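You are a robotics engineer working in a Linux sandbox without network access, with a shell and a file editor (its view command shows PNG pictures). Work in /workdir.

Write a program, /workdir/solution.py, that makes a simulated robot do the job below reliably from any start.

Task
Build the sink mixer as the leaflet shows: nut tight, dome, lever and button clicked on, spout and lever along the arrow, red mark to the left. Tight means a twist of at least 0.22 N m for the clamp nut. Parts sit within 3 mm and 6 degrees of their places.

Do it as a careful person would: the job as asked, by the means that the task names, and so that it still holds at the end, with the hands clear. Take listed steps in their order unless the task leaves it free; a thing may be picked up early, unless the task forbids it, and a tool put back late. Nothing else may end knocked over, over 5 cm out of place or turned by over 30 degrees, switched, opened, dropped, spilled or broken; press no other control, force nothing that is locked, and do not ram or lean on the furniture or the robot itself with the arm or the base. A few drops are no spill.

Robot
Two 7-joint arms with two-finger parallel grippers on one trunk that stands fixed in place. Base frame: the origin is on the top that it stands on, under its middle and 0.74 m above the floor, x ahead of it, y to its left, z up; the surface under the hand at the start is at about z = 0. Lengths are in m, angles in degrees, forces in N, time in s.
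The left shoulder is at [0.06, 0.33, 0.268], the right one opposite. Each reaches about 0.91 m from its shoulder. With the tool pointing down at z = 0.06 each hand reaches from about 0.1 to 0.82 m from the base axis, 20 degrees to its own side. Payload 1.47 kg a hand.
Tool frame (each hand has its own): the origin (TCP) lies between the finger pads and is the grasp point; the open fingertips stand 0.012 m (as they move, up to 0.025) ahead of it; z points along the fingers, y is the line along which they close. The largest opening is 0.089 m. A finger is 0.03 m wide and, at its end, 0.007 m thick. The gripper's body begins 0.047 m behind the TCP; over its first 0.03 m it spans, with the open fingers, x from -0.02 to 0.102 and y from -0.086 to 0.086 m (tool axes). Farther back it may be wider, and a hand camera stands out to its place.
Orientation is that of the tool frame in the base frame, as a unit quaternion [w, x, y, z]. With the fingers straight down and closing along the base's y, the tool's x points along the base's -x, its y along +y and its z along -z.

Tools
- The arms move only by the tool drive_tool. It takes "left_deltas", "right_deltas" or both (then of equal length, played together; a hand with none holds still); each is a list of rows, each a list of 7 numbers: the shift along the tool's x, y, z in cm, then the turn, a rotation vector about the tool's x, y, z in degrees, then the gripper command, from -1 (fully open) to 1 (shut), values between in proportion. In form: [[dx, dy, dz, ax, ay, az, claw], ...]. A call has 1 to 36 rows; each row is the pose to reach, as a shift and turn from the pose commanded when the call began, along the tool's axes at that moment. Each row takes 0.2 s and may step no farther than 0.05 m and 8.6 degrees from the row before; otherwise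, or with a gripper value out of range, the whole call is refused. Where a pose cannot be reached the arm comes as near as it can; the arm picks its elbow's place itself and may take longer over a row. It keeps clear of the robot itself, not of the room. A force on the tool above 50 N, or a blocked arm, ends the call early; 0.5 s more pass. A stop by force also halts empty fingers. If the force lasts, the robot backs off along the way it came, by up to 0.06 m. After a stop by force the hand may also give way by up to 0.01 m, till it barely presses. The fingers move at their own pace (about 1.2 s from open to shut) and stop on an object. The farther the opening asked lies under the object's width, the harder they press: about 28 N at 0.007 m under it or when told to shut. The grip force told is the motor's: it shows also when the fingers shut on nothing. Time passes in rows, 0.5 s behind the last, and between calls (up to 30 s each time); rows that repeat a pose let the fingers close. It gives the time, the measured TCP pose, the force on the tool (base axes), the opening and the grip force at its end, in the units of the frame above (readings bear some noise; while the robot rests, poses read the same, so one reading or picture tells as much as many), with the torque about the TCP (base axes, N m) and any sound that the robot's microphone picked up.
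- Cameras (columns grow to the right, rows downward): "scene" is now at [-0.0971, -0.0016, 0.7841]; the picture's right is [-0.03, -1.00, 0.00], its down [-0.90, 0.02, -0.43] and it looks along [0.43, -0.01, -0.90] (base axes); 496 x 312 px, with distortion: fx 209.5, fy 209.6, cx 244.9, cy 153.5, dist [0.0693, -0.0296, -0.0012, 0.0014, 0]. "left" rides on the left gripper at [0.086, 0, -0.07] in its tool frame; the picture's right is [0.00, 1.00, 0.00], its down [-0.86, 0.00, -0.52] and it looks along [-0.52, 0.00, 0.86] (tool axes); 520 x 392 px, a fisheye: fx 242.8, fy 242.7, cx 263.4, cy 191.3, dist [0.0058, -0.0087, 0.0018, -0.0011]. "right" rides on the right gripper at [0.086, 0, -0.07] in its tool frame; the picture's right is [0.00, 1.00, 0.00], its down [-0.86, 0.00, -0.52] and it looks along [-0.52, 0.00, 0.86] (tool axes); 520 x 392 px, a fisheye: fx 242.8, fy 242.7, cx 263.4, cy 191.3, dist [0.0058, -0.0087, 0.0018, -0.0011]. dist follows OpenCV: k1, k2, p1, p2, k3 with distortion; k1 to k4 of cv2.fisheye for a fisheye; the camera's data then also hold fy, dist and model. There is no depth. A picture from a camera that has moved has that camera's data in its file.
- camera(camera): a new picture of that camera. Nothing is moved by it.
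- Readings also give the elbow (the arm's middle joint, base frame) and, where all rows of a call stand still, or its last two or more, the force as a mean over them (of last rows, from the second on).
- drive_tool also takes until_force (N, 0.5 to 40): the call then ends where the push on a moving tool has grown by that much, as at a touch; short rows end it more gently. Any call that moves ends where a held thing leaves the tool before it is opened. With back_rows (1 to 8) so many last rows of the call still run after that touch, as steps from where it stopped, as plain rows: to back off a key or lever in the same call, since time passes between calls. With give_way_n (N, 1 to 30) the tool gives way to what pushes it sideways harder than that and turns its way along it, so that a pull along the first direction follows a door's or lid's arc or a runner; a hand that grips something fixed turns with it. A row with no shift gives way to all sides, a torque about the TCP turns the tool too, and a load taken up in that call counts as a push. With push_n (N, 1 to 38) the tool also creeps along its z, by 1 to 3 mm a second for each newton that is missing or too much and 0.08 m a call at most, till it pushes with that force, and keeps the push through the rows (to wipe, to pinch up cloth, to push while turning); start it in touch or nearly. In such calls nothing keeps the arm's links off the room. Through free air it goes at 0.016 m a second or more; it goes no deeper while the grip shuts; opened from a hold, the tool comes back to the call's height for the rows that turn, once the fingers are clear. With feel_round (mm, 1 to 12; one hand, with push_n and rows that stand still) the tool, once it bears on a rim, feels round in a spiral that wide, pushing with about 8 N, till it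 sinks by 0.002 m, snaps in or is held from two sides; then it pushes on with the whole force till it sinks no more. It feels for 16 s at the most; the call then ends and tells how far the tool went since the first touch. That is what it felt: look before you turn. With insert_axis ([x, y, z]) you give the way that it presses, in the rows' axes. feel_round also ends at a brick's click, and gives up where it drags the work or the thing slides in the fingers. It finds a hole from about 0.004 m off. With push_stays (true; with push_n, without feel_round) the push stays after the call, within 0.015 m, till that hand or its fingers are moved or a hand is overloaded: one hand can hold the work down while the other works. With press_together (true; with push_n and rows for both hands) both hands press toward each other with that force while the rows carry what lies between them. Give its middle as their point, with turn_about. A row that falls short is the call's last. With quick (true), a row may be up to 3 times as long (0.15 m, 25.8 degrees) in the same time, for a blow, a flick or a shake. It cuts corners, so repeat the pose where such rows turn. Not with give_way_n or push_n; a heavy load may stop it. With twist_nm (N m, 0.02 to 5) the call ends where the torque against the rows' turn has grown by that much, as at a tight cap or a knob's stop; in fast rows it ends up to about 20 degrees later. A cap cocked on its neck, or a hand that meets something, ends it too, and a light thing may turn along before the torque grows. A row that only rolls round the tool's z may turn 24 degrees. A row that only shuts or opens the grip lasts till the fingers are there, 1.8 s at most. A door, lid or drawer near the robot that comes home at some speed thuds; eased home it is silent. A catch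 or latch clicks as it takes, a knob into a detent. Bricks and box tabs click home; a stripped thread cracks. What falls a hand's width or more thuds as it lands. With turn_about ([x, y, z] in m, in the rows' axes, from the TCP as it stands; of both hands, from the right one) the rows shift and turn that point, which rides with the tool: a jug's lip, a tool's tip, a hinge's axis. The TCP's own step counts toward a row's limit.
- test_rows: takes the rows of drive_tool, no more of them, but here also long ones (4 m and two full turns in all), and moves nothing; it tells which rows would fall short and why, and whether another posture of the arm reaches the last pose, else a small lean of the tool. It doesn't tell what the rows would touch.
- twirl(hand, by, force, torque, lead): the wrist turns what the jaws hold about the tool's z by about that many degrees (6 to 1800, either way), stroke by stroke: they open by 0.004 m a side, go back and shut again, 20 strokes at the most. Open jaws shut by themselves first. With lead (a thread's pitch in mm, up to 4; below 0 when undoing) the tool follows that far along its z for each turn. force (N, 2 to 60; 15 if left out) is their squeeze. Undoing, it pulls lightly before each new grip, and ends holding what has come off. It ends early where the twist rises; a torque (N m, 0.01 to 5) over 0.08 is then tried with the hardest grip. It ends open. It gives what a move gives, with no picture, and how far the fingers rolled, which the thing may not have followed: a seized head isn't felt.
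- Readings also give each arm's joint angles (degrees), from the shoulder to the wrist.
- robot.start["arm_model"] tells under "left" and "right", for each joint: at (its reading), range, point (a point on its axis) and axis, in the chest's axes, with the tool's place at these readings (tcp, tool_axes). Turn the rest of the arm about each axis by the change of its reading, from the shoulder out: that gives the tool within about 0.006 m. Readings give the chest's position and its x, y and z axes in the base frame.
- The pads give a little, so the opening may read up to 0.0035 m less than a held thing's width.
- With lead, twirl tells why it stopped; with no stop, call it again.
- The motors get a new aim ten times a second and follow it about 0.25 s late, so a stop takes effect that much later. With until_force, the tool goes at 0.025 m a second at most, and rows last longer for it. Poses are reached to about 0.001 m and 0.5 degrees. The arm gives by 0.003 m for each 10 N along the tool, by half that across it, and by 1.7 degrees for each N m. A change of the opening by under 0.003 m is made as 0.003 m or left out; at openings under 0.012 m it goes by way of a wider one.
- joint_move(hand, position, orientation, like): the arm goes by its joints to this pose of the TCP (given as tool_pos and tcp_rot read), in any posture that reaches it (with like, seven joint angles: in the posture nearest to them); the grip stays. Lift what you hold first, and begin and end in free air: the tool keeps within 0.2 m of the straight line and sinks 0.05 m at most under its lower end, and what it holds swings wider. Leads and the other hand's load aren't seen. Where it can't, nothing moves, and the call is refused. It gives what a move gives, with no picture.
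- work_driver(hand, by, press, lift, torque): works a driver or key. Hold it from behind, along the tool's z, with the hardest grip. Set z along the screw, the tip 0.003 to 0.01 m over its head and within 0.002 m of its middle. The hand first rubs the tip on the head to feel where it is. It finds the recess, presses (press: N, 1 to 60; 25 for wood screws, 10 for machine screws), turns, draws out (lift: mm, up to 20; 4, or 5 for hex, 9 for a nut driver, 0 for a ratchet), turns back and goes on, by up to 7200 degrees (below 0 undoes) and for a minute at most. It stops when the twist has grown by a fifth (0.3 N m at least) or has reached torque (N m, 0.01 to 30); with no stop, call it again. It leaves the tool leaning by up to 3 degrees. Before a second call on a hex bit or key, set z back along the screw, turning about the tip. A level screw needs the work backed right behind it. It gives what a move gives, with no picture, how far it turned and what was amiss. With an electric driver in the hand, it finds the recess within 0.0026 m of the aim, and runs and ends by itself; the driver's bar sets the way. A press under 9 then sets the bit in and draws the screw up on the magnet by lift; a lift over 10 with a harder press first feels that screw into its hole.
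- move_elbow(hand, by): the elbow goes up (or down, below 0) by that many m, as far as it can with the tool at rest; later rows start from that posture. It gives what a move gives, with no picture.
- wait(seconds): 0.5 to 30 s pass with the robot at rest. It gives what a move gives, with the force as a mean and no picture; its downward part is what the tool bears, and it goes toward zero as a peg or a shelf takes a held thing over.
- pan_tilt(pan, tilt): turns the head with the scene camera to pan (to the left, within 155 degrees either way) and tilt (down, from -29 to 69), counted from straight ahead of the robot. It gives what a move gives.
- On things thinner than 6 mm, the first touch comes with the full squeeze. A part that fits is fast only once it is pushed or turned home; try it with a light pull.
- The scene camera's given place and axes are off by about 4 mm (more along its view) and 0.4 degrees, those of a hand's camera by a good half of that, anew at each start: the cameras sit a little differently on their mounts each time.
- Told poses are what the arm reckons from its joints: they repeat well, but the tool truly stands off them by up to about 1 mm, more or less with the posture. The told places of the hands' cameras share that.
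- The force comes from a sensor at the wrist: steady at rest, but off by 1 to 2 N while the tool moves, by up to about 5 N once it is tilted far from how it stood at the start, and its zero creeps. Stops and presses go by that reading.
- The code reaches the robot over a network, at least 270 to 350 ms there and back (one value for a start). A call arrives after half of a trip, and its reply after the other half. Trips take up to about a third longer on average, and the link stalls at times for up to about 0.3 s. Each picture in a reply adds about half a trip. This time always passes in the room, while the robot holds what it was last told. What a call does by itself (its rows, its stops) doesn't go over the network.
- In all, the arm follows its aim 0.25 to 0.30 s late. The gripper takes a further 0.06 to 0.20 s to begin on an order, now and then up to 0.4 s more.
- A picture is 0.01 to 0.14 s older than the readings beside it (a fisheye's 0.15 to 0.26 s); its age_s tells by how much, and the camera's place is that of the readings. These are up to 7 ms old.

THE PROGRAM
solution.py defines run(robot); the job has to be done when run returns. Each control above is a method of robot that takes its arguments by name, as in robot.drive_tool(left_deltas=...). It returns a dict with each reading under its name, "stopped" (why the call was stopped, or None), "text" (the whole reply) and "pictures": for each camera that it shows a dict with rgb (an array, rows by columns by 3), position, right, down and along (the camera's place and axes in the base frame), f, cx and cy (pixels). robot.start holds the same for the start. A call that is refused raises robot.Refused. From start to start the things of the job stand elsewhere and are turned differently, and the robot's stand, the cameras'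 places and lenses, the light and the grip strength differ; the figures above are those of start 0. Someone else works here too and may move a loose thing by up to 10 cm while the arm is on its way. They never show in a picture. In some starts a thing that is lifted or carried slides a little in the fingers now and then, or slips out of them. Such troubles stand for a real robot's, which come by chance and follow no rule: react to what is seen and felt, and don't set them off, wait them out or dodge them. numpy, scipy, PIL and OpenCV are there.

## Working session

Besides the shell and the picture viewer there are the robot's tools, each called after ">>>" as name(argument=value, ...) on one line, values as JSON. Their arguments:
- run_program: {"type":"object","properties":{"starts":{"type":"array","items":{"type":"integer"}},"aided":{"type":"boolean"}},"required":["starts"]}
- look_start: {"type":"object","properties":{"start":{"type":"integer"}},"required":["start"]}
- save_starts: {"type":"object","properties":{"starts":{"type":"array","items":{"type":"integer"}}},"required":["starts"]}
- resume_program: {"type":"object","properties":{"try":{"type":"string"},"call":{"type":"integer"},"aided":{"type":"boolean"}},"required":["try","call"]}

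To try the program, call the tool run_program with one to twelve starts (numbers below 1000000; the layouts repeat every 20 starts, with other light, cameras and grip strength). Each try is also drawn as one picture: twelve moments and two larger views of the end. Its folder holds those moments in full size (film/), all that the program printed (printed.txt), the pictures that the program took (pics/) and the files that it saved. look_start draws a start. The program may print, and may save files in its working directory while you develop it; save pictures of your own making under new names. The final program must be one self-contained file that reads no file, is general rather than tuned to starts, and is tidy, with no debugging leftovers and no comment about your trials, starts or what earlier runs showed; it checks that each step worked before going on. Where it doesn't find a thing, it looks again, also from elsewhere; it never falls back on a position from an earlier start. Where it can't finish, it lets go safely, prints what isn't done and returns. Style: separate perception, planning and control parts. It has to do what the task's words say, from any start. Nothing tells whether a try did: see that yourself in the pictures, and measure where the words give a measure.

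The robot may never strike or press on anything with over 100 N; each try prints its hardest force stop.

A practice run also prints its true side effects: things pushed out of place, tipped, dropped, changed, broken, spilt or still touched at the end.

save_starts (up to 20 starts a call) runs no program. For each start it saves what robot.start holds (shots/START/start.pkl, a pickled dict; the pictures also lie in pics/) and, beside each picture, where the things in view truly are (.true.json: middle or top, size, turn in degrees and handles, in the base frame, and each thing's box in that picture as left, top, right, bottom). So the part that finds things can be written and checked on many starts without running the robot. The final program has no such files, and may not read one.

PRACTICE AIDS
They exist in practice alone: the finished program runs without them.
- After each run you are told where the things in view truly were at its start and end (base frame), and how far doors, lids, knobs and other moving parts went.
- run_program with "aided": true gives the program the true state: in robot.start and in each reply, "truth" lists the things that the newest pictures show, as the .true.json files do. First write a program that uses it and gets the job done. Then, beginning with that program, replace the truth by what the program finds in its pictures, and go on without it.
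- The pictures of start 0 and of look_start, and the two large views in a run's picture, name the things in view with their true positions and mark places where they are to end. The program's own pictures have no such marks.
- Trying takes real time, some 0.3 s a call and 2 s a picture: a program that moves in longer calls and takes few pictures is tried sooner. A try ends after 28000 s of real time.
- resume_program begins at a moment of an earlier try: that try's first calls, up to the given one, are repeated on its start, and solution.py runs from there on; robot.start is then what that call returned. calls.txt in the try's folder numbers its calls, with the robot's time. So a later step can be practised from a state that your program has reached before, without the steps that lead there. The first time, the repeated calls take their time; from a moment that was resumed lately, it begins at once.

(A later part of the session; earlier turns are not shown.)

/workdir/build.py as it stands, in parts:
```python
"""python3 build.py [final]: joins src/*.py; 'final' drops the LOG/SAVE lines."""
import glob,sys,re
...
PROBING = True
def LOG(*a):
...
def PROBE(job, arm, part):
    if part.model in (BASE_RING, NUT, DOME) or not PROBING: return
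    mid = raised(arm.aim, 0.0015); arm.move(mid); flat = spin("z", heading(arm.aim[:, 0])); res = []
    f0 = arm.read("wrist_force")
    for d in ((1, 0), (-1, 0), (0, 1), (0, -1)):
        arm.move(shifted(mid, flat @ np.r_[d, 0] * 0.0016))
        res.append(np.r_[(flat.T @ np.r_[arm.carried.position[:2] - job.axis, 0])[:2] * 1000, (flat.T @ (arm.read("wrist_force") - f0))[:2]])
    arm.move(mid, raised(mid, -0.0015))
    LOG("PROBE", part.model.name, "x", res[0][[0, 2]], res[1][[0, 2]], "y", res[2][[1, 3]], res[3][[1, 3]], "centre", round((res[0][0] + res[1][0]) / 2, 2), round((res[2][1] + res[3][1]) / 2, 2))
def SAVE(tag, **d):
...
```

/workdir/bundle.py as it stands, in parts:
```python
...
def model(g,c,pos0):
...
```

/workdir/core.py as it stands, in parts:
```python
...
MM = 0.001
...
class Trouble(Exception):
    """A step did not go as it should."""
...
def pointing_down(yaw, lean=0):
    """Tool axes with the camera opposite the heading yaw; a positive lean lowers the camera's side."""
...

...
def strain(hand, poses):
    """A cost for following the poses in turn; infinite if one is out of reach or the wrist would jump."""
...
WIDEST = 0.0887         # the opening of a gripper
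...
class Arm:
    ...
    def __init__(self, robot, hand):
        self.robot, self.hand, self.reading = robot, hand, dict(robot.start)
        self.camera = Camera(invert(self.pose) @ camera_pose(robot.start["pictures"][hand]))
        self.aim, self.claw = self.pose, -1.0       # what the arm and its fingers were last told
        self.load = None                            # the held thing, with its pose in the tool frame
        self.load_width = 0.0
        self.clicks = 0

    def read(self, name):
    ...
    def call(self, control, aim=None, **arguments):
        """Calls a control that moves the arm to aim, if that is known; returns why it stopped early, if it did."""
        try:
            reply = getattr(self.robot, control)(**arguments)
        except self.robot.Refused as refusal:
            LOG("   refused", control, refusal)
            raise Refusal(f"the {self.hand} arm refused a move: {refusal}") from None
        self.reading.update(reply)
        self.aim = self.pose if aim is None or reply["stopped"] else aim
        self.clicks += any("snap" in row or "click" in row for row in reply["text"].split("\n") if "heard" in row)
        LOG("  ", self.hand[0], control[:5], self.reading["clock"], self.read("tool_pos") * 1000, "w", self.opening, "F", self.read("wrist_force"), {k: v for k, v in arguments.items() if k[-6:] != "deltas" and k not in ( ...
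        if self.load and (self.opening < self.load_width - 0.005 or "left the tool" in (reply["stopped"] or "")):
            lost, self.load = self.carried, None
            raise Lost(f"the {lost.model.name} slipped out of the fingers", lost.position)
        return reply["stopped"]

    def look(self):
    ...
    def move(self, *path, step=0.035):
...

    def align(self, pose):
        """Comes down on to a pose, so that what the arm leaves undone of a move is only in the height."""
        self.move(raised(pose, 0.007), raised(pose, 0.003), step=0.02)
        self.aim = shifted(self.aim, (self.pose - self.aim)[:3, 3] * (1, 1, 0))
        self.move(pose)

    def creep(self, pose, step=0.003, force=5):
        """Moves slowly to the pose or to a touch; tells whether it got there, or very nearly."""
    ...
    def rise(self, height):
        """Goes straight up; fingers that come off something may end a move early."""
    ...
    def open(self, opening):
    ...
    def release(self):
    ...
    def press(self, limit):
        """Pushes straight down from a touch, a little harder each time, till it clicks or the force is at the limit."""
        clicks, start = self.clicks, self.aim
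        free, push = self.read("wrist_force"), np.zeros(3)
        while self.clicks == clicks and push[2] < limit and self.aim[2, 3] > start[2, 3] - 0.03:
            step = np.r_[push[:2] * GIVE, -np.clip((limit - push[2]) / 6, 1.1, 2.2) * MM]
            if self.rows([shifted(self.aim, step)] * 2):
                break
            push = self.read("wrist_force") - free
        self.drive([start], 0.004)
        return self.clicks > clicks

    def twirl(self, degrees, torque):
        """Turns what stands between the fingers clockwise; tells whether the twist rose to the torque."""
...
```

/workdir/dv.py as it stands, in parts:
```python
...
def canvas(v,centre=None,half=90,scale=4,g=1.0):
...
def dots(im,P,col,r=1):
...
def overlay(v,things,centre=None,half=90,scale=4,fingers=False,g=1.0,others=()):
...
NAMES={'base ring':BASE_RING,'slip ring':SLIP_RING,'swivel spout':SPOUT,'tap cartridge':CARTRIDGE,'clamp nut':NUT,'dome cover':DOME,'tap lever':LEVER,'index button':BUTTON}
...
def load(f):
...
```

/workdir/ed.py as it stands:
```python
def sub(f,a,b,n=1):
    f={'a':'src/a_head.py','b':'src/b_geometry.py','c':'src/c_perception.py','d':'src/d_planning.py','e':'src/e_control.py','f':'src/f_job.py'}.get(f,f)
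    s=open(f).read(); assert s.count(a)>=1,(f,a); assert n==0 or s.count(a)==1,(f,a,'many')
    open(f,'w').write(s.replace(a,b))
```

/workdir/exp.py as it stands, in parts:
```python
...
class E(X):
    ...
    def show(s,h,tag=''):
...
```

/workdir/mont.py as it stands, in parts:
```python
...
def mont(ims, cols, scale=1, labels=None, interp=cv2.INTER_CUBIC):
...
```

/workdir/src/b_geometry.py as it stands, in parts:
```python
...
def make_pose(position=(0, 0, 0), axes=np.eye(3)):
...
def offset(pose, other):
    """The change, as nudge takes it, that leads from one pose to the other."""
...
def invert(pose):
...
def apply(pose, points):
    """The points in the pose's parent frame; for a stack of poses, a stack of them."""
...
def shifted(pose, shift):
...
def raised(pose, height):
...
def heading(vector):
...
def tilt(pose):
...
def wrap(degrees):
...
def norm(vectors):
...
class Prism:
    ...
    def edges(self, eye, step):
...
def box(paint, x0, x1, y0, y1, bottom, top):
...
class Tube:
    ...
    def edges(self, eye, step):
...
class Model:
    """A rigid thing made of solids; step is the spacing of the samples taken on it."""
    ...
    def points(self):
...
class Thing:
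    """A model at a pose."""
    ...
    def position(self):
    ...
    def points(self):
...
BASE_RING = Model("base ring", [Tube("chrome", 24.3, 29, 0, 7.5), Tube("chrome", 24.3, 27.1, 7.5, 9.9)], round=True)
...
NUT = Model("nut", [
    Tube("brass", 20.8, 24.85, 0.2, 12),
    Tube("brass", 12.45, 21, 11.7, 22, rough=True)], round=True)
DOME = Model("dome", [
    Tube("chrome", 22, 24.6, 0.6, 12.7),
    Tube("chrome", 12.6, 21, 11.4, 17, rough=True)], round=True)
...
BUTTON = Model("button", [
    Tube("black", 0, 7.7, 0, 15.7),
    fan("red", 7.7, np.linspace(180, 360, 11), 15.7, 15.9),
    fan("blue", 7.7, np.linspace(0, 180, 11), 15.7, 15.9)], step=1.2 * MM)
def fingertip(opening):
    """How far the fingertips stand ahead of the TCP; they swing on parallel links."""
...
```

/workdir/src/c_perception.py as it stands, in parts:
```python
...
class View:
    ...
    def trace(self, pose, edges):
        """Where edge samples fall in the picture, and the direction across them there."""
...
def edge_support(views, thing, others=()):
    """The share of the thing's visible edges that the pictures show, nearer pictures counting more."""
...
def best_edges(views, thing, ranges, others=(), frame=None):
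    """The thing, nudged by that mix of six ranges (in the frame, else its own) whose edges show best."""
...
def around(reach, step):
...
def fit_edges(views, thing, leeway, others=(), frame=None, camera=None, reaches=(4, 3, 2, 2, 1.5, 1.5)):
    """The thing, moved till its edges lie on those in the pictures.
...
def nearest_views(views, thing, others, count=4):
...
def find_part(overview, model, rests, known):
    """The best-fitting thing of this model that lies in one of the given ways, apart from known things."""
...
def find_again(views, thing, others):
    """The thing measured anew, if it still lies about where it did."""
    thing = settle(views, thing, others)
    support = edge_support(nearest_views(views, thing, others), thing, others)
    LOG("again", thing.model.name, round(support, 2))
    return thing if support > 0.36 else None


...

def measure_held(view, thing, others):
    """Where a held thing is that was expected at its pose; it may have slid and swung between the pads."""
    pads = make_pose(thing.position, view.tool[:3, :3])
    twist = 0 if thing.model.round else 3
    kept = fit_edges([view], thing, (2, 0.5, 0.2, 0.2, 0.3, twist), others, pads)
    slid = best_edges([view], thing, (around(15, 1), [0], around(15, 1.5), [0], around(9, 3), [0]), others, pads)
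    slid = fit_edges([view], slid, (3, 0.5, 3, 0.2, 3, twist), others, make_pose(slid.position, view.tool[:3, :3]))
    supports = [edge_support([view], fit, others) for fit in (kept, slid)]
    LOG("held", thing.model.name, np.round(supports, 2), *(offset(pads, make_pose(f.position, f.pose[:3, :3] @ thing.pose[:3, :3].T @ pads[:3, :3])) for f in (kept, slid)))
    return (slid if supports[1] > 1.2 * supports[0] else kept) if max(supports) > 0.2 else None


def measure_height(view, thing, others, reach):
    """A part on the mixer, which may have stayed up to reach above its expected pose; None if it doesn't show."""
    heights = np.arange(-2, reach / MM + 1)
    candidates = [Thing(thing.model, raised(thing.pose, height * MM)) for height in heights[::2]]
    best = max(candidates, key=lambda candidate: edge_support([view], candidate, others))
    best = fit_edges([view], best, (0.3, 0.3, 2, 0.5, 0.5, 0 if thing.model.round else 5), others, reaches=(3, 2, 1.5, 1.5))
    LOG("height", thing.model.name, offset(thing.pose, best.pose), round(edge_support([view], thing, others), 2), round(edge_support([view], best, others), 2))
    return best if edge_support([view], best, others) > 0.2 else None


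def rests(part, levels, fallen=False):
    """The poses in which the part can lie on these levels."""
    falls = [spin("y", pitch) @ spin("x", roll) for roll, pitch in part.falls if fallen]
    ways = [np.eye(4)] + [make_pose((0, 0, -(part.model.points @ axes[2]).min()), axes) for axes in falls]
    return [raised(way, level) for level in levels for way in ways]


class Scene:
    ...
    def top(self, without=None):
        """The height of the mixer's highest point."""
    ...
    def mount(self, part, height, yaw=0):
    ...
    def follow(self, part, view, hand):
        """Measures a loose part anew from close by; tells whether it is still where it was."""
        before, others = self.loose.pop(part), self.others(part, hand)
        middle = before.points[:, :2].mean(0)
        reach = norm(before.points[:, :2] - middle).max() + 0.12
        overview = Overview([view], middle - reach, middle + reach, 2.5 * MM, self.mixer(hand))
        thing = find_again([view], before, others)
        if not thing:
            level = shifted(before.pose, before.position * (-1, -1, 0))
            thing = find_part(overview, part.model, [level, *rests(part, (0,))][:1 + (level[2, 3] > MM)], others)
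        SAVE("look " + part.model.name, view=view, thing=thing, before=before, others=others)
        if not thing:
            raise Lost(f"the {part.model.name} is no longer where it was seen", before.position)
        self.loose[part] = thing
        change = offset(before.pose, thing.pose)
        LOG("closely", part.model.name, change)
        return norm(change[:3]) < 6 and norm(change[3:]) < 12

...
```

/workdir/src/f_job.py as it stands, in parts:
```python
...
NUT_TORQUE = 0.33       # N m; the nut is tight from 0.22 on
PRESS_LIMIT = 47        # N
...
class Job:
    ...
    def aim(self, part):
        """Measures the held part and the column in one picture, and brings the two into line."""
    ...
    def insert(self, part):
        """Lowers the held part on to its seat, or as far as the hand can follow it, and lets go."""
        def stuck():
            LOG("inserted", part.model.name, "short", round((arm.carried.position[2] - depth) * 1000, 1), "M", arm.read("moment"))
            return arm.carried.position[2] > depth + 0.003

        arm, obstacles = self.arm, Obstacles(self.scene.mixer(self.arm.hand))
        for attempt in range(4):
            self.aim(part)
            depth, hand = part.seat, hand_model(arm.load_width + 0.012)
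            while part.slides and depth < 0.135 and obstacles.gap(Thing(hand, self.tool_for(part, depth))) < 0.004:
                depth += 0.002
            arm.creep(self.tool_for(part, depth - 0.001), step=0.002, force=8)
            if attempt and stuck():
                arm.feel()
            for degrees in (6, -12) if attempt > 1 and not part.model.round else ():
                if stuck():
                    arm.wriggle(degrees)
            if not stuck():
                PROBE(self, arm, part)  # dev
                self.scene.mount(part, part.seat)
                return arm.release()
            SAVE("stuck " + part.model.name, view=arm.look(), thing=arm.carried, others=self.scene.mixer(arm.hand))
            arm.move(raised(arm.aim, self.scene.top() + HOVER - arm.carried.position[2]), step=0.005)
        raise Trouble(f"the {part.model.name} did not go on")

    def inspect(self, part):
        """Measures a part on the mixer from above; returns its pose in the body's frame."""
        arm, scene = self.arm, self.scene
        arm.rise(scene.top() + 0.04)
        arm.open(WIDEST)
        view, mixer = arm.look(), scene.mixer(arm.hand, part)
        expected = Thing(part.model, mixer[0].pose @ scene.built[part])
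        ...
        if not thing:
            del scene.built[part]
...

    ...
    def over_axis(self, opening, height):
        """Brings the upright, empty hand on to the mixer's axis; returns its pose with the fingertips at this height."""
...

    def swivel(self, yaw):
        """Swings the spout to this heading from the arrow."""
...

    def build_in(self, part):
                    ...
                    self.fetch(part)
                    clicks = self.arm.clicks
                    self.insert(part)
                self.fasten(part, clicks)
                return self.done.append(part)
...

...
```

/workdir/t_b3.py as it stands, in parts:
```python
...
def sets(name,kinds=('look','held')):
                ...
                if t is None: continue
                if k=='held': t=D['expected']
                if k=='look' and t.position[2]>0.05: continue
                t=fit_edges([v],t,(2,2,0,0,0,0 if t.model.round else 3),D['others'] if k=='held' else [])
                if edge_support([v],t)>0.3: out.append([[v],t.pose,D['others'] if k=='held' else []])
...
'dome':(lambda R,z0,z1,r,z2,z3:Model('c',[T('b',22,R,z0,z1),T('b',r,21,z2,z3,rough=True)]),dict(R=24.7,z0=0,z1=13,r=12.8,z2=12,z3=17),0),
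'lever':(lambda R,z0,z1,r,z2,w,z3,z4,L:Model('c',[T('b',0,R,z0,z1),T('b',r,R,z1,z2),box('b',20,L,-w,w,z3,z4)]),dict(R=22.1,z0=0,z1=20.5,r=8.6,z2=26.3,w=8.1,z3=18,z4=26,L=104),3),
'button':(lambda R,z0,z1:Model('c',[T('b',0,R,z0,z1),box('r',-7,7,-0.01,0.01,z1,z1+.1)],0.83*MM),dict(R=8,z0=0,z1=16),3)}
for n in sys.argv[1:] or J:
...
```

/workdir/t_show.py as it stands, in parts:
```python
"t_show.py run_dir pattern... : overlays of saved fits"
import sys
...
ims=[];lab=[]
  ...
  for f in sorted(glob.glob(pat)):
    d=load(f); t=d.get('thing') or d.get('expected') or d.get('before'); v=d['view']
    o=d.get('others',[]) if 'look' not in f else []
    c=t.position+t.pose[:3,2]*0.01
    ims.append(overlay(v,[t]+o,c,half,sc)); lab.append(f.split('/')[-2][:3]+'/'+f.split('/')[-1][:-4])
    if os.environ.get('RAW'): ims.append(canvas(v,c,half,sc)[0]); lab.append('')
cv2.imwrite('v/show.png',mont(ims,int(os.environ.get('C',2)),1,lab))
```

```bash
cd /workdir && python3 - <<'E'
from ed import sub
c=open('src/c_perception.py').read()
i=c.index('def measure_held('); j=c.index('def rests(')
c=c[:i]+'''def measure_held(view, thing, others):
    """Where a held thing is that was expected at its pose; it may have slid and swung between the pads."""
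    pads = make_pose(thing.position, view.tool[:3, :3])
    twist = 0 if thing.model.round else 3
    kept = fit_edges([view], thing, (2, 0.5, 0.25, 0.2, 0.3, twist), others, pads)
    slid = best_edges([view], thing, (around(15, 1), [0], around(15, 1.5), [0], around(15, 3), [0]), others, pads)
    slid = fit_edges([view], slid, (3, 0.5, 3, 0.2, 3, twist), others, make_pose(slid.position, view.tool[:3, :3]))
    supports = [edge_support([view], fit, others) for fit in (kept, slid)]
    LOG("held", thing.model.name, np.round(supports, 2), *(offset(pads, make_pose(f.position, f.pose[:3, :3] @ thing.pose[:3, :3].T @ pads[:3, :3])) for f in (kept, slid)))
    if max(supports) > 0.22:
        return slid if supports[1] > 1.2 * supports[0] or norm(kept.position - thing.position) > 2 * MM else kept


def measure_seated(views, thing, others, reach):
    """A part on the mixer, which may have stayed up to reach above its expected pose; None if it doesn't show."""
    twist = 0 if thing.model.round else 5
    kept = fit_edges(views, thing, (0.3, 0.3, 1, 0.5, 0.5, twist), others, reaches=(3, 2, 1.5, 1.5))
    high = max((Thing(thing.model, raised(thing.pose, height)) for height in np.arange(0, reach, 2 * MM)),
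               key=lambda candidate: edge_support(views, candidate, others))
    high = best_edges(views, high, (around(8, 2),) * 3 + (around(20, 10),) * 2 + ([0],), others)
    high = fit_edges(views, high, (2, 2, 2, 5, 5, twist), others)
    supports = [edge_support(views, fit, others) for fit in (kept, high)]
    LOG("seated", thing.model.name, np.round(supports, 2), offset(thing.pose, kept.pose), offset(thing.pose, high.pose))
    if max(supports) > 0.25:
        return high if supports[1] > 1.25 * supports[0] else kept


'''+c[j:]
open('src/c_perception.py','w').write(c)
sub('c','''        thing = find_again([view], before, others)
        if not thing:
            level = shifted(before.pose, before.position * (-1, -1, 0))
            thing = find_part(overview, part.model, [level, *rests(part, (0,))][:1 + (level[2, 3] > MM)], others)
''','''        ways = [shifted(before.pose, before.position * (-1, -1, 0))] + rests(part, (0,) if before.position[2] else ())
        found = filter(None, (find_again([view], before, others), find_part(overview, part.model, ways, others)))
        thing = max(found, key=lambda thing: edge_support([view], thing, others), default=None)
''')
sub('c','return thing if support > 0.36 else None','return thing if support > 0.3 else None')
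sub('e','''    def align(self, pose):
        """Comes down on to a pose, so that what the arm leaves undone of a move is only in the height."""
        self.move(raised(pose, 0.007), raised(pose, 0.003), step=0.02)
        self.aim = shifted(self.aim, (self.pose - self.aim)[:3, 3] * (1, 1, 0))
        self.move(pose)
''','''    def align(self, pose):
        """Comes down on to a pose; the arm would leave a small step sideways undone."""
        self.move(raised(pose, 0.005), pose, step=0.02)
''')
sub('e','''        self.clicks = 0
''','''        self.clicked = False
''')
sub('e','''self.clicks += any(''','''self.clicked |= any(''')
sub('e','''        clicks, start = self.clicks, self.aim
        free, push = self.read("wrist_force"), np.zeros(3)
        while self.clicks == clicks and''','''        start, free, push = self.aim, self.read("wrist_force"), np.zeros(3)
        while not self.clicked and''')
sub('e','''        return self.clicks > clicks
''','')
sub('e','''self.read("tool_pos") * 1000, "w",''','''self.read("tool_pos") * 1000, "e", (self.pose - self.aim)[:3, 3] * 1000, "w",''')

f=open('src/f_job.py').read()
i=f.index('    def inspect('); j=f.index('    def swivel(')
f=f[:i]+'''    def over_axis(self, height, turn=0):
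        """The pose of the upright hand on the mixer's axis, turned by so much from how it is now."""
        return make_pose(np.r_[self.axis, height], pointing_down(heading(-self.arm.aim[:, 0]) + turn))

    def inspect(self, part):
        """Measures a part on the mixer from two sides; returns its pose in the body's frame."""
        arm, scene, views = self.arm, self.scene, []
        arm.rise(scene.top() + 0.04)
        arm.open(WIDEST)
        poses = [self.over_axis(scene.top() + 0.04, turn) for turn in (0, 50, -50)]
        for pose in poses[0], min(poses[1:], key=lambda pose: strain(arm.hand, [poses[0], pose])):
            arm.move(pose)
            views.append(arm.look())
        mixer = scene.mixer(arm.hand, part)
        expected = Thing(part.model, mixer[0].pose @ scene.built[part])
        thing = measure_seated(views, expected, mixer, max(0.01, scene.top(part) - part.home))
        SAVE("check " + part.model.name, views=views, expected=expected, thing=thing, others=mixer)
        if not thing:
            del scene.built[part]
            raise Trouble(f"the {part.model.name} does not show on the mixer")
        return invert(mixer[0].pose) @ thing.pose

    def take_back(self, part, pose, why):
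        """Counts a part on the mixer as loose again, so that it is built in anew."""
        del self.scene.built[part]
        self.scene.loose[part] = Thing(part.model, self.scene.bodies[self.arm.hand].pose @ pose)
        raise Trouble(f"the {part.model.name} {why}")

    def screw(self, part):
        """Turns the nut till it is tight; tells whether it is."""
        pose = self.over_axis(part.seat + 0.003 + fingertip(0.062))
        self.arm.open(0.062)
        self.arm.align(raised(pose, 0.025))
        return self.arm.creep(pose, step=0.005) and any(self.arm.twirl(360, NUT_TORQUE) for _ in range(6))

    def press(self, part):
        """Presses a part down with the fingertips, unless it has clicked already."""
        pose = self.over_axis(part.seat + part.model.points[:, 2].max() + fingertip(part.press))
        for _ in range(2):
            if not self.arm.clicked:
                self.arm.open(part.press)
                self.arm.align(raised(pose, 0.008))
                self.arm.creep(raised(pose, -0.006), step=0.002)
                self.arm.press(PRESS_LIMIT)
        return self.arm.clicked

    def fasten(self, part):
        """Sees that the part sits right, and screws it tight or clicks it on."""
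        pose = self.inspect(part)
        if pose[2, 3] > part.seat + (0.015 if part.model is BASE_RING else 0.0035) or tilt(pose) > 7:
            self.take_back(part, pose, "does not sit right")
        if part.model is BUTTON and abs(heading(pose[:, 0])) > 3.5:
            self.take_back(part, pose, "is turned")
        if part.model is NUT and not self.screw(part):
            self.take_back(part, self.inspect(part), "did not come tight")
        if part.press is not None and not self.press(part):
            self.take_back(part, self.inspect(part), "did not click")
        self.scene.mount(part, part.home)
        if part.home != part.seat:
            self.inspect(part)

'''+f[j:]
open('src/f_job.py','w').write(f)
sub('f','''                    clicks = self.arm.clicks
''','')
sub('f','self.fasten(part, clicks)','self.fasten(part)')
sub('f','''            depth, hand = part.seat,''','''            arm.clicked = False
            depth, hand = part.seat,''')
sub('f','''            if not stuck():
                PROBE(self, arm, part)  # dev
                self.scene.mount(part, part.seat)
                return arm.release()''','''            if not stuck():
                PROBE(self, arm, part)  # dev
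                self.scene.mount(part, part.seat)
                arm.release()
                return''')
sub('build.py','if part.model in (BASE_RING, NUT, DOME) or not PROBING','if part.model in (BASE_RING, NUT, DOME, BUTTON) or not PROBING')
sub('t_show.py',"v=d['view']\n","vs=d.get('views') or [d['view']]\n")
sub('t_show.py','''    ims.append(overlay(v,[t]+o,c,half,sc)); lab.append(f.split('/')[-2][:3]+'/'+f.split('/')[-1][:-4])
    if os.environ.get('RAW'): ims.append(canvas(v,c,half,sc)[0]); lab.append('')''','''    for v in vs if len(vs)<3 else nearest_views(vs,t,o,2):
      ims.append(overlay(v,[t],c,half,sc,others=o)); lab.append(f.split('/')[-2][:3]+'/'+f.split('/')[-1][:-4])
      if os.environ.get('RAW'): ims.append(canvas(v,c,half,sc)[0]); lab.append('')''')
E
python3 build.py sol; cat > lg.sh <<'E'
#!/bin/sh
# short log
for d in "$@"; do echo "== $d"; grep -v -E "^   [lr] |^cand|^   test every|^again|^axis" $d/log.txt | python3 -c "
import sys,re
for l in sys.stdin:
    l=l.rstrip()
    n=[float(x) for x in re.findall(r'-?\d+\.\d*',l)]
    if l.startswith('closely') and max(map(abs,n))<2.5: continue
    if l.startswith('held') and n[1]<1.15*n[0] and abs(n[2])<1 and n[0]>0.33: continue
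    if l.startswith('inserted') and n[0]<2.5: continue
    if l.startswith('seated') and n[1]<1.15*n[0] and abs(n[4])<1.5 and n[0]>0.33 and abs(n[7])<2: continue
    if l.startswith('PROBE'): l='PROBE '+l[6:10]+l.split('centre')[1]
    if l.startswith('body'): continue
    if l.startswith('plan') and n[-1]<10 and not '$V': continue
    print(re.sub(' +',' ',l)[:170])
"; done
E
chmod +x lg.sh
```

```text
(no output)
```

>>> run_program(starts=[5,13,7], aided=true)

```text
start 5: the program ran to its end; ended at 852 s after 365 calls; force stops 0; side effects: none; picture: runs/045_start5/film.png
truly, at the start (base frame, m): base ring middle [0.461, 0.152, 0.005], turned -139.0 degrees; slip ring middle [0.216, 0.333, 0.021], turned -63.0 degrees; swivel spout middle [0.493, 0.309, 0.021], turned -162.0 degrees; slip ring middle [0.257, 0.253, 0.021], turned -63.0 degrees; tap cartridge middle [0.22, -0.186, 0.033], turned -91.0 degrees; clamp nut middle [0.24, -0.279, 0.011], turned 99.0 degrees; dome cover middle [0.229, -0.036, 0.008], turned 9.0 degrees; tap lever middle [0.431, -0.146, 0.014], turned 74.0 degrees; index button middle [0.403, -0.376, 0.008], turned -142.0 degrees; mixer leaflet middle [0.647, -0.06, 0.133], turned -85.0 degrees; ring rest middle [0.236, 0.293, 0.012], turned -63.0 degrees
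truly, at the end (base frame, m): base ring middle [0.36, 0.0, 0.035], turned -130.0 degrees; slip ring middle [0.36, 0.0, 0.135], turned -111.0 degrees; swivel spout middle [0.312, 0.055, 0.11], turned -139.0 degrees; slip ring middle [0.36, 0.0, 0.088], turned -94.0 degrees; tap cartridge middle [0.358, 0.0, 0.149], turned -89.0 degrees; clamp nut middle [0.36, 0.0, 0.15], turned 99.0 degrees; dome cover middle [0.36, 0.0, 0.159], turned 10.0 degrees; tap lever middle [0.318, -0.001, 0.183], turned -89.0 degrees; index button middle [0.362, -0.001, 0.2], turned -95.0 degrees; mixer leaflet middle [0.647, -0.06, 0.133], turned -85.0 degrees; ring rest middle [0.236, 0.293, 0.012], turned -63.0 degrees
Trying again, as the button does not sit right.
Trying again, as there is no room to grasp the button.
Trying again, as there is no room to grasp the button.
Trying again, as there is no room to grasp the button.
Trying again, as there is no room to grasp the button.
Stopped: the button could not be built in.
Not done: button.

start 13: the program ran to its end; ended at 1004 s after 451 calls; force stops 0; side effects: none; picture: runs/045_start13/film.png
truly, at the start (base frame, m): base ring middle [0.172, 0.169, 0.005], turned 52.0 degrees; slip ring middle [0.333, 0.385, 0.021], turned -102.0 degrees; swivel spout middle [0.441, 0.274, 0.021], turned 9.0 degrees; slip ring middle [0.315, 0.297, 0.021], turned -102.0 degrees; tap cartridge middle [0.13, 0.028, 0.033], turned 60.0 degrees; clamp nut middle [0.072, -0.2, 0.011], turned 166.0 degrees; dome cover middle [0.392, -0.22, 0.008], turned -48.0 degrees; tap lever middle [0.424, -0.077, 0.014], turned 116.0 degrees; index button middle [0.238, -0.213, 0.008], turned -158.0 degrees; ring rest middle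 [0.324, 0.341, 0.012], turned -102.0 degrees; mixer leaflet middle [0.609, 0.05, 0.133], turned -90.0 degrees
truly, at the end (base frame, m): base ring middle [0.31, 0.05, 0.035], turned 7.0 degrees; slip ring middle [0.31, 0.05, 0.135], turned -150.0 degrees; swivel spout middle [0.262, 0.106, 0.11], turned -139.0 degrees; slip ring middle [0.31, 0.05, 0.088], turned -136.0 degrees; clamp nut middle [0.31, 0.05, 0.15], turned 170.0 degrees; dome cover middle [0.31, 0.05, 0.159], turned -48.0 degrees; tap lever middle [0.269, 0.049, 0.183], turned -89.0 degrees; index button middle [0.31, 0.048, 0.2], turned -90.0 degrees; mixer leaflet middle [0.609, 0.05, 0.133], turned -90.0 degrees; ring rest middle [0.324, 0.341, 0.012], turned -102.0 degrees
Trying again, as the button is turned.
Trying again, as the button does not sit right.
Trying again, as the button does not sit right.
Trying again, as the button does not sit right.
Trying again, as there is no room to grasp the button.
Stopped: the button could not be built in.
Not done: button.

start 7: the program ran to its end; ended at 828 s after 367 calls; force stops 0; side effects: none; picture: runs/045_start7/film.png
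truly, at the start (base frame, m): base ring middle [0.483, 0.296, 0.005], turned 13.0 degrees; slip ring middle [0.21, 0.195, 0.021], turned -55.0 degrees; swivel spout middle [0.487, 0.013, 0.021], turned 12.0 degrees; slip ring middle [0.262, 0.122, 0.021], turned -55.0 degrees; tap cartridge middle [0.179, -0.106, 0.033], turned -144.0 degrees; clamp nut middle [0.284, -0.466, 0.011], turned -109.0 degrees; dome cover middle [0.257, -0.277, 0.008], turned 60.0 degrees; tap lever middle [0.455, -0.323, 0.014], turned -62.0 degrees; index button middle [0.291, -0.341, 0.008], turned 173.0 degrees; ring rest middle [0.236, 0.158, 0.012], turned -55.0 degrees
truly, at the end (base frame, m): base ring middle [0.36, -0.1, 0.035], turned 10.0 degrees; slip ring middle [0.36, -0.1, 0.088], turned -80.0 degrees; swivel spout middle [0.312, -0.044, 0.11], turned -140.0 degrees; slip ring middle [0.36, -0.1, 0.135], turned -104.0 degrees; tap cartridge middle [0.359, -0.1, 0.149], turned -90.0 degrees; clamp nut middle [0.36, -0.1, 0.15], turned -104.0 degrees; dome cover middle [0.36, -0.1, 0.159], turned 58.0 degrees; tap lever middle [0.318, -0.101, 0.183], turned -89.0 degrees; index button middle [0.361, -0.102, 0.2], turned -106.0 degrees; mixer leaflet middle [0.664, -0.095, 0.133], turned -91.0 degrees; ring rest middle [0.236, 0.158, 0.012], turned -55.0 degrees
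Trying again, as the button does not sit right.
Trying again, as there is no room to grasp the button.
Trying again, as there is no room to grasp the button.
Trying again, as there is no room to grasp the button.
Trying again, as there is no room to grasp the button.
Stopped: the button could not be built in.
Not done: button.
```

```bash
cd /workdir; ./lg.sh runs/045*
```

```text
== runs/045_start13
PROBE slip -0.38 -0.19
PROBE spou -0.71 0.05
PROBE slip -0.26 -0.23
PROBE cart 0.3 0.01
inserted dome short 5.1 M [-0.03 -0.03 0.01]
inserted lever short 10.2 M [0.03 0.09 0. ]
inserted lever short 10.4 M [-0.03 0.01 0.01]
PROBE leve -0.97 0.19
seated lever [0.49 0.59] [-0.03 0.26 0.96 0.12 0.05 -0.54] [-0. 0.42 0.79 0.28 0.02 1.06]
held button [0.53 0.66] [-0.4 0.16 0.1 -0. 0.05 0.31] [-2.78 0.4 3.41 0. 0.91 -0.17]
inserted button short 3.2 M [-0.05 -0.03 0.04]
inserted button short 3.0 M [ 0.02 -0.1 0.04]
seated button [0.6 0.71] [ 0. 0.08 -0.27 -0.4 0.12 -17.72] [ -1.26 -0.76 -0.5 -5.18 4.79 -13.86]
TROUBLE the button is turned
closely button [ 1.44 -0.69 -0. -0. -0.01 -4.12]
closely button [-0. -0.05 -0. 0. 0.02 3.35]
held button [0.46 0.71] [ 0.28 -0.01 0.08 -0.01 0.05 1.23] [-3. 0.21 4.43 -0.03 3.59 0.89]
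seated button [0.21 0.69] [ 0.39 0.32 -0.92 -0.11 0.15 -0.49] [ 0.44 1.59 1.9 28.59 -0.74 2.25]
TROUBLE the button does not sit right
closely button [-0.45 0.14 -0.07 -0.01 0.9 -4.36]
closely button [ 0.3 0.02 -0. -0. 0.31 6.57]
inserted button short 3.5 M [0.04 0.03 0.01]
inserted button short 3.5 M [-0.02 0.01 0.01]
seated button [0.51 0.7 ] [ 0.08 -0.27 -0.45 0.32 0.06 -1.69] [ 0.7 1.52 -0.49 7.93 -0.43 -1.89]
TROUBLE the button does not sit right
closely button [ 0.76 0.25 -0.04 -0.02 1.32 3.47]
held button [0.33 0.65] [-0.37 0.18 -0.01 0.01 0.04 0.57] [-2.76 0.2 4.81 -0.06 9.7 0.54]
seated button [0.22 0.58] [ 0.51 -0.14 -0.24 0.05 0.22 -0.08] [ -0.62 -1.78 2.38 -33.94 9.41 -0.54]
TROUBLE the button does not sit right
TROUBLE there is no room to grasp the button
== runs/045_start5
PROBE slip -0.06 -0.05
PROBE spou -0.81 0.4
plan slip ring left yaw 135 lean 25 turn 0 cost 10.8
PROBE slip -0.41 0.02
closely cartridge [ 0.7 -0.04 0. 0. 0. 6.71]
PROBE cart -0.7 -0.44
closely nut [-62.35 55.93 0. 0. 0. 0. ]
plan lever right yaw -15 lean 0 turn -165 cost 12.4
inserted lever short 9.6 M [-0.22 0.06 -0.02]
inserted lever short 10.1 M [-0.16 0.09 0.02]
PROBE leve -0.82 -0.37
closely button [-0.63 -0.37 0. 0. 0. 5.24]
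held button [0.47 0.72] [-0.07 0.43 0.03 0.03 0.02 0.34] [-4.06 0.31 5.95 -0.01 2.78 0.69]
seated button [0.25 0.57] [-0.24 0.08 1.58 -0.03 -0.12 -0.05] [ 1.82 -0.72 2.21 -11.04 -35.01 1.12]
TROUBLE the button does not sit right
TROUBLE there is no room to grasp the button
TROUBLE there is no room to grasp the button
TROUBLE there is no room to grasp the button
TROUBLE there is no room to grasp the button
== runs/045_start7
PROBE slip 0.06 -0.63
PROBE spou -0.01 -0.15
PROBE slip 0.36 0.0
closely cartridge [ 0.7 0.28 0. 0. 0. -66.73]
closely cartridge [ 0. -0.62 0. 0. 0. 3.77]
PROBE cart -0.35 -0.15
seated nut [0.79 0.79] [-0.24 -0.02 -1.91 0.08 -0.39 0. ] [-0.07 0.02 -1.96 0.19 -1.16 0. ]
held dome [0.41 0.48] [-0.04 0.11 0.09 0.02 0.16 -0. ] [ 0.56 0.14 -0.21 0. 2.01 -0. ]
held dome [0.41 0.48] [ 0.01 -0. 0.06 0. 0.16 0. ] [ 0.43 0.01 -0.07 0.02 1.78 -0. ]
inserted lever short 9.8 M [ 0.11 -0.1 -0.01]
inserted lever short 9.7 M [ 0.13 -0.13 0. ]
PROBE leve -0.16 -0.65
closely button [79.57 -7.38 0. 0. 0. 3.47]
closely button [ 9.62 -2.29 0. 0. 0. -6.07]
held button [0.57 0.72] [-0.4 0.07 0.13 0. 0.06 -1.09] [-3.26 0.27 3.69 0.02 2.4 -0.73]
seated button [0.19 0.68] [-0.06 -0.21 -0.4 0.1 -0.05 -3.73] [ 1.15 -1.74 2.6 -25.88 -24.72 -2.57]
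TROUBLE the button does not sit right
TROUBLE there is no room to grasp the button
TROUBLE there is no room to grasp the button
TROUBLE there is no room to grasp the button
TROUBLE there is no room to grasp the button
```

```bash
cd /workdir && cat > t_truth.py <<'E'
import sys
from dv import *
INV={v.name:k for k,v in NAMES.items()}
MID={'base ring':(0,0,5),'slip ring':(0,0,2.5),'spout':(73.5,0,21),'cartridge':(1.5,0,33),'nut':(0,0,11),'dome':(0,0,8.4),'lever':(41.5,0,13.5),'button':(0,0,8)}
def truth_for(v,t):
    c=apply(t.pose,np.array(MID[t.model.name])*MM)
    T=[x for x in v.picture.get('truth') or [] if x['name']==INV[t.model.name]]
    return (min(T,key=lambda x:norm(np.array(x['centre'])-c)),c) if T else (None,c)
if __name__=='__main__':
  for pat in sys.argv[1:]:
    for f in sorted(glob.glob(pat)):
        d=load(f); v=(d.get('views') or [d['view']])[0]; row=[]
        for k in ('expected','thing'):
            if d.get(k):
                x,c=truth_for(v,d[k])
                if x: row+=[k[:3],((c-x['centre'])*1000@v.tool[:3,:3]).round(1),round(float(wrap(heading(d[k].pose[:,0])+90-x['yaw'])),1),round(tilt(d[k].pose))]
        print(f[5:],*row,'true tilt',x and x['tilt'])
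E
python3 t_truth.py 'runs/045*/*_button*' 'runs/045_start5/*held_lever*' ; H=60 S=4 C=4 RAW=1 python3 t_show.py 'runs/045_start5/*held_button*' 'runs/045_start5/*stuck_lever*' 'runs/045_start7/*stuck_lever*'
```

```text
045_start13/050_look_button.pkl thi [ 0.4 -0.2 -0.1] -0.5 0 true tilt 0
045_start13/051_look_button.pkl thi [ 0.6 -0.3 -0.2] -1.2 0 true tilt 0
045_start13/052_held_button.pkl exp [-0.7  0.8  0.3] -1.5 0 thi [-3.6  1.2  3.7] -1.3 1 true tilt 0
045_start13/053_held_button.pkl exp [-3.3  1.8  3.4] -1.1 0 thi [-3.4  1.9  3.4] -0.8 0 true tilt 1
045_start13/054_stuck_button.pkl thi [-3.1  1.7  2.8] -1.3 0 true tilt 1
045_start13/055_held_button.pkl exp [-3.4  1.8  2.7] -1.3 0 thi [-3.3  1.8  2.7] -1.5 0 true tilt 1
045_start13/056_held_button.pkl exp [-3.1  1.9  2.8] -1.5 0 thi [-3.1  1.9  2.8] -1.4 0 true tilt 1
045_start13/057_check_button.pkl exp [-0.4  1.6 -1. ] 19.8 0 thi [-0.5  1.6 -0.7] 2.1 0 true tilt 0
045_start13/058_look_button.pkl thi [-0.3 -0.2 -0.7] -2.0 0 true tilt 0
045_start13/059_look_button.pkl thi [-0.4 -0.1 -0.7] 1.3 0 true tilt 0
045_start13/060_held_button.pkl exp [-0.1 -0.4 -0.7] 2.1 0 thi [-3.6 -0.2  3.7] 1.2 4 true tilt 1
045_start13/061_held_button.pkl exp [-4.2 -0.5  4. ] 1.7 0 thi [-4.2 -0.4  4. ] 1.5 0 true tilt 3
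045_start13/062_check_button.pkl exp [ 1.5 -0.8  1. ] -2.0 0 thi [-0.6  0.2  0.1] -0.0 29 true tilt 27
045_start13/063_look_button.pkl thi [-0.5 -0.3 -0. ] -3.4 29 true tilt 27
045_start13/064_look_button.pkl thi [-0.5  0.  -0. ] 2.5 29 true tilt 27
045_start13/065_held_button.pkl exp [-0.8 -0.8 -0.6] 3.5 0 thi [-0.7 -0.6 -0.5] 3.0 0 true tilt 2
045_start13/066_held_button.pkl exp [-0.4 -0.2 -0.6] 3.0 0 thi [-0.4 -0.1 -0.5] 2.6 0 true tilt 2
045_start13/067_stuck_button.pkl thi [-0.2 -0.2 -0.5] 2.6 0 true tilt 2
045_start13/068_held_button.pkl exp [-0.5  0.1 -0.1] 2.6 0 thi [-0.7  0.1  0. ] 2.5 0 true tilt 2
045_start13/069_held_button.pkl exp [-0.4  0.1 -0.1] 2.0 0 thi [-0.5  0.1  0. ] 1.8 0 true tilt 2
045_start13/070_check_button.pkl exp [-0.4 -0.4 -1. ] 2.0 0 thi [ 0.   0.2 -0.4] 0.1 8 true tilt 0
045_start13/071_look_button.pkl thi [-0.3 -1.2 -0.4] 3.7 8 true tilt 0
045_start13/072_look_button.pkl thi [-0.8 -0.4 -0.3] 2.8 8 true tilt 0
045_start13/073_held_button.pkl exp [-1.6  0.5 -0.1] 2.8 0 thi [-5.7  0.7  4.9] 2.2 10 true tilt 7
045_start13/074_held_button.pkl exp [-4.8  0.6  4.8] 1.8 0 thi [-4.8  0.7  4.8] 1.7 0 true tilt 2
045_start13/075_check_button.pkl exp [2.4 0.4 1. ] -0.0 0 thi [-0.3 -0.2  0.1] -3.3 35 true tilt 36
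045_start5/049_look_button.pkl thi [-0.5  0.4  0. ] 1.6 0 true tilt 0
045_start5/050_look_button.pkl thi [-1.   0.7  0. ] 2.5 0 true tilt 0
045_start5/051_held_button.pkl exp [-1.   0.1 -0.1] 2.0 0 thi [-5.4  0.4  5.9] 1.4 3 true tilt 0
045_start5/052_held_button.pkl exp [-5.1 -0.2  5.7] 1.1 0 thi [-5.1 -0.3  5.7] 0.9 0 true tilt 3
045_start5/053_check_button.pkl exp [2.5 0.1 1. ] 5.0 0 thi [-0.4  0.1  0.4] 10.2 37 true tilt 37
045_start7/048_look_button.pkl thi [-0.9 -0.8  0.2] 1.5 0 true tilt 0
045_start7/049_look_button.pkl thi [-1.9  9.8  0.5] 7.0 0 true tilt 0
045_start7/050_look_button.pkl thi [0.2 0.3 0. ] 0.9 0 true tilt 0
045_start7/051_look_button.pkl thi [-0.4 -0.2  0. ] -1.3 0 true tilt 0
045_start7/052_look_button.pkl thi [-0.3  0.3 -0. ] 0.1 0 true tilt 0
045_start7/053_held_button.pkl exp [-0.2  0.2  0.1] 0.1 0 thi [-3.8  0.5  3.8] 0.8 3 true tilt 0
045_start7/054_held_button.pkl exp [-3.6 -0.2  3.9] 0.8 0 thi [-3.5 -0.2  3.9] 0.2 0 true tilt 2
045_start7/055_check_button.pkl exp [ 2.4 -0.4  1. ] 15.9 0 thi [-0.1  0.5 -0.1] 19.2 36 true tilt 35
045_start5/042_held_lever.pkl exp [-0.4 -0.1  0. ] -0.3 0 thi [-0.7  0.1 -0. ] -0.1 0 true tilt 0
045_start5/043_held_lever.pkl exp [-0.8 -0.3  0.5] -0.1 0 thi [-0.8 -0.3  0.4] -0.2 0 true tilt 0
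045_start5/045_held_lever.pkl exp [-1.3 -0.   0.2] -0.3 0 thi [-1.3 -0.1  0.2] -0.3 0 true tilt 0
045_start5/046_held_lever.pkl exp [-1.4  0.3  0.7] 0.2 0 thi [-1.4  0.5  0.7] 0.4 0 true tilt 0
```

View /workdir/v/show.png

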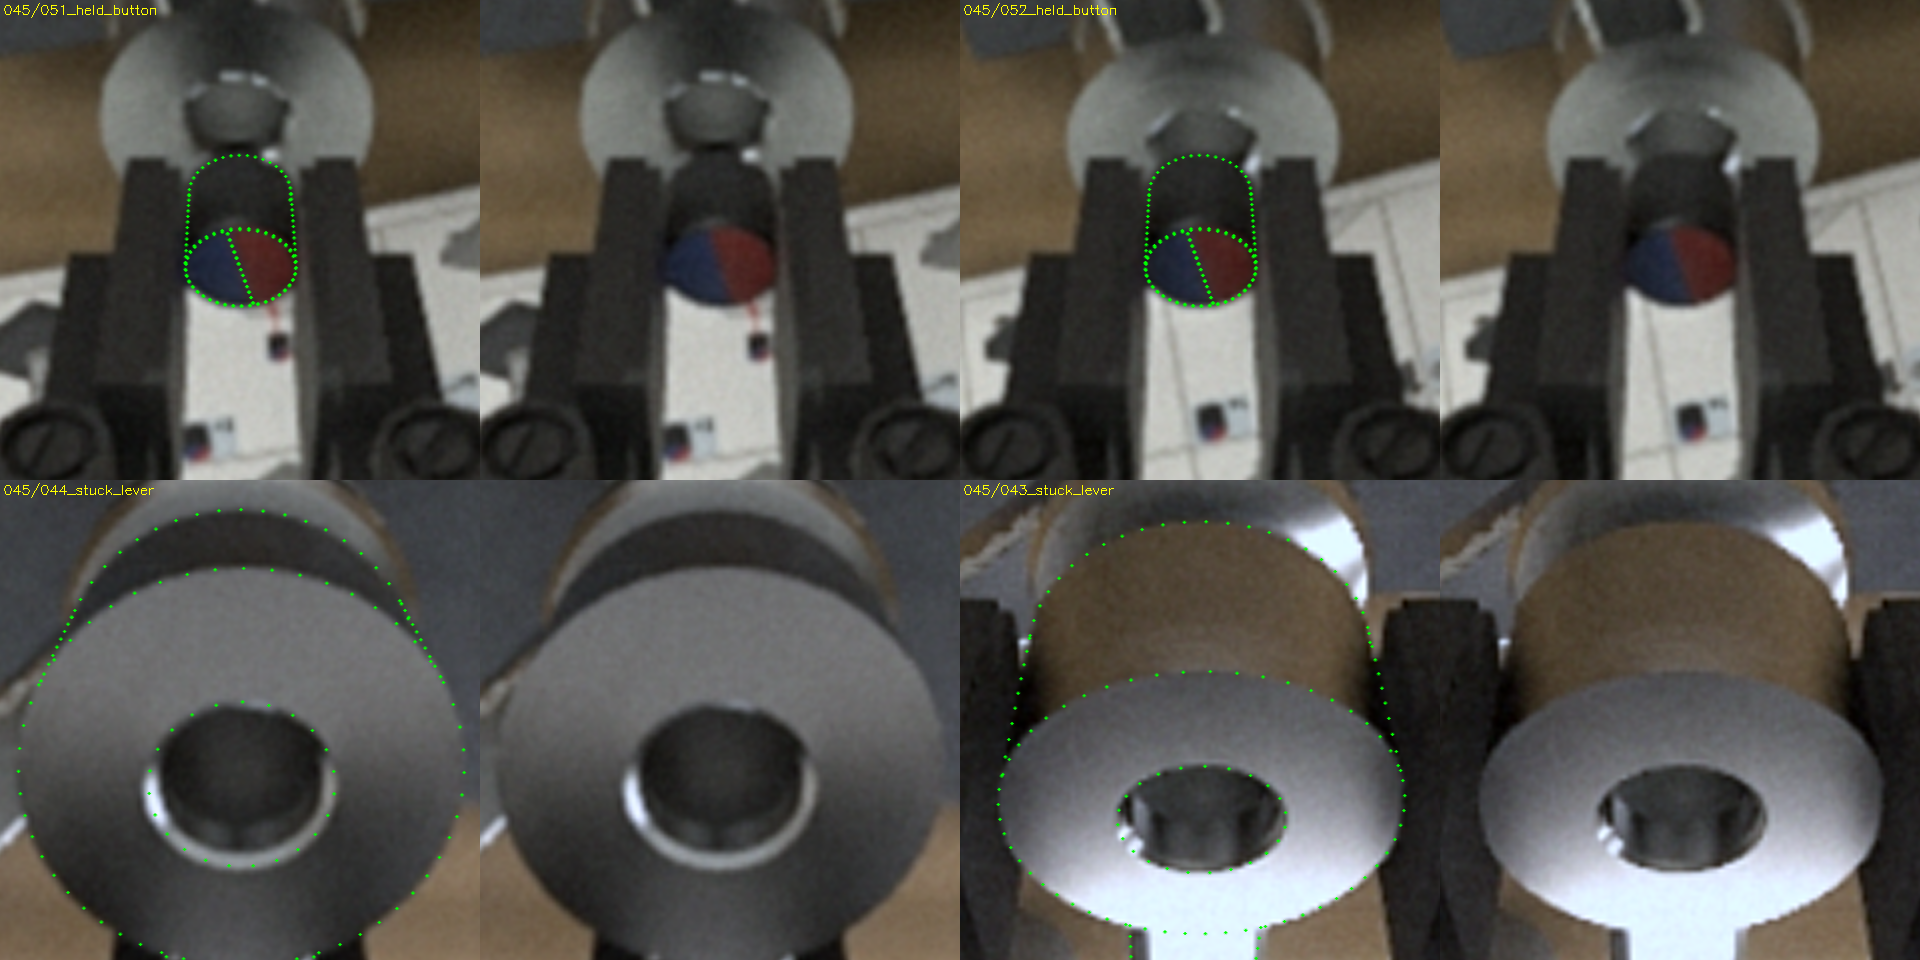

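```bash
cd /workdir && cat > t1.py <<'E'
from dv import *
ims=[]
for f in ['runs/045_start13/051*','runs/045_start5/050*','runs/045_start7/052*','runs/045_start13/064*','runs/045_start13/072*','runs/045_start13/052*']:
    d=load(f); t=d.get('expected') or d['thing']; v=d['view']; c=t.position+t.pose[:3,2]*0.008
    im,fn=canvas(v,c,30,6); im=(255*(im/255)**0.6).astype(np.uint8)
    e=v.edges(t,[])[::2]; dots(im,fn(v.trace(t.pose,e)[0]),(0,255,0),0.7); ims.append(im)
cv2.imwrite('v/show.png',mont(ims,3,1,['']*6))
E
python3 t1.py
```

```text
(no output)
```

View /workdir/v/show.png

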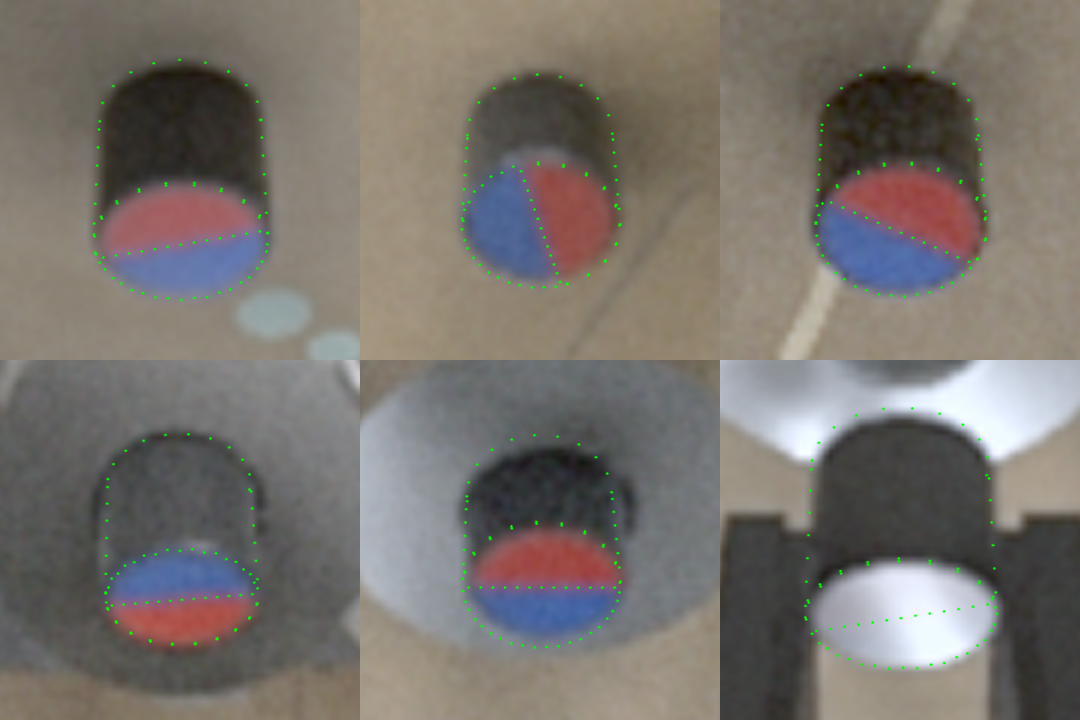

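```bash
cd /workdir && python3 - <<'E'
from ed import sub
sub('t_b3.py',"""(lambda R,z0,z1:Model('c',[T('b',0,R,z0,z1),box('r',-7,7,-0.01,0.01,z1,z1+.1)],0.83*MM),dict(R=8,z0=0,z1=16),3)""","""(lambda R,z0,z1,r,z2:Model('c',[T('b',0,R,z0,z1),T('r',0,r,z2-0.01,z2),box('g',-7,7,-0.01,0.01,z2,z2+.01)],0.83*MM),dict(R=7.75,z0=1,z1=14.8,r=7.3,z2=16),3)""")
sub('t_b3.py',"if k=='held': t=D['expected']","""if k=='held':
                    t=D['expected']
                    if name=='button' and (int(f.split('/')[-1][:3])>61 or 'look' not in glob.glob(f'{d}/{int(f.split("/")[-1][:3])-1:03d}*')[0]): continue""")
sub('t_b3.py',"z1=20.5,r=8.6,z2=26.3,w=8.1,z3=18,z4=26,L=104","z1=20.5,r=9.1,z2=26.2,w=8.1,z3=18,z4=25.7,L=104")
E
R='runs/040* runs/043* runs/045*' python3 t_b3.py button lever spout dome cartridge| awk '/^[a-z]/{if(p)print p; if($1!="sd")print; p=""; next}{p=$0}'
```

```text
button 16
0.291 {'R': 7.71, 'z0': 0.81, 'z1': 15.22, 'r': 7.02, 'z2': 16.06}
lever 27
0.304 {'R': 22.09, 'z0': 0.11, 'z1': 20.5, 'r': 9.25, 'z2': 26.2, 'w': 8.04, 'z3': 18.16, 'z4': 25.32, 'L': 104.12}
spout 23
0.35 {'r': 21.13, 'R': 25.02, 'z0': 0.26, 'z1': 42.37, 'w': 11.79, 'a0': 22.0, 'a1': 37.42, 'L': 171.71}
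dome 22
0.348 {'R': 24.59, 'z0': 0.65, 'z1': 12.85, 'r': 12.54, 'z2': 11.35, 'z3': 17.15}
cartridge 24
0.322 {'R': 17.22, 'z0': 0.74, 'z1': 32.37, 'r': 11.94, 'z2': 53.98, 'a': 4.75, 'z3': 66.06, 'l': 20.21, 'w': 2.78, 'lz': 24.66}
```

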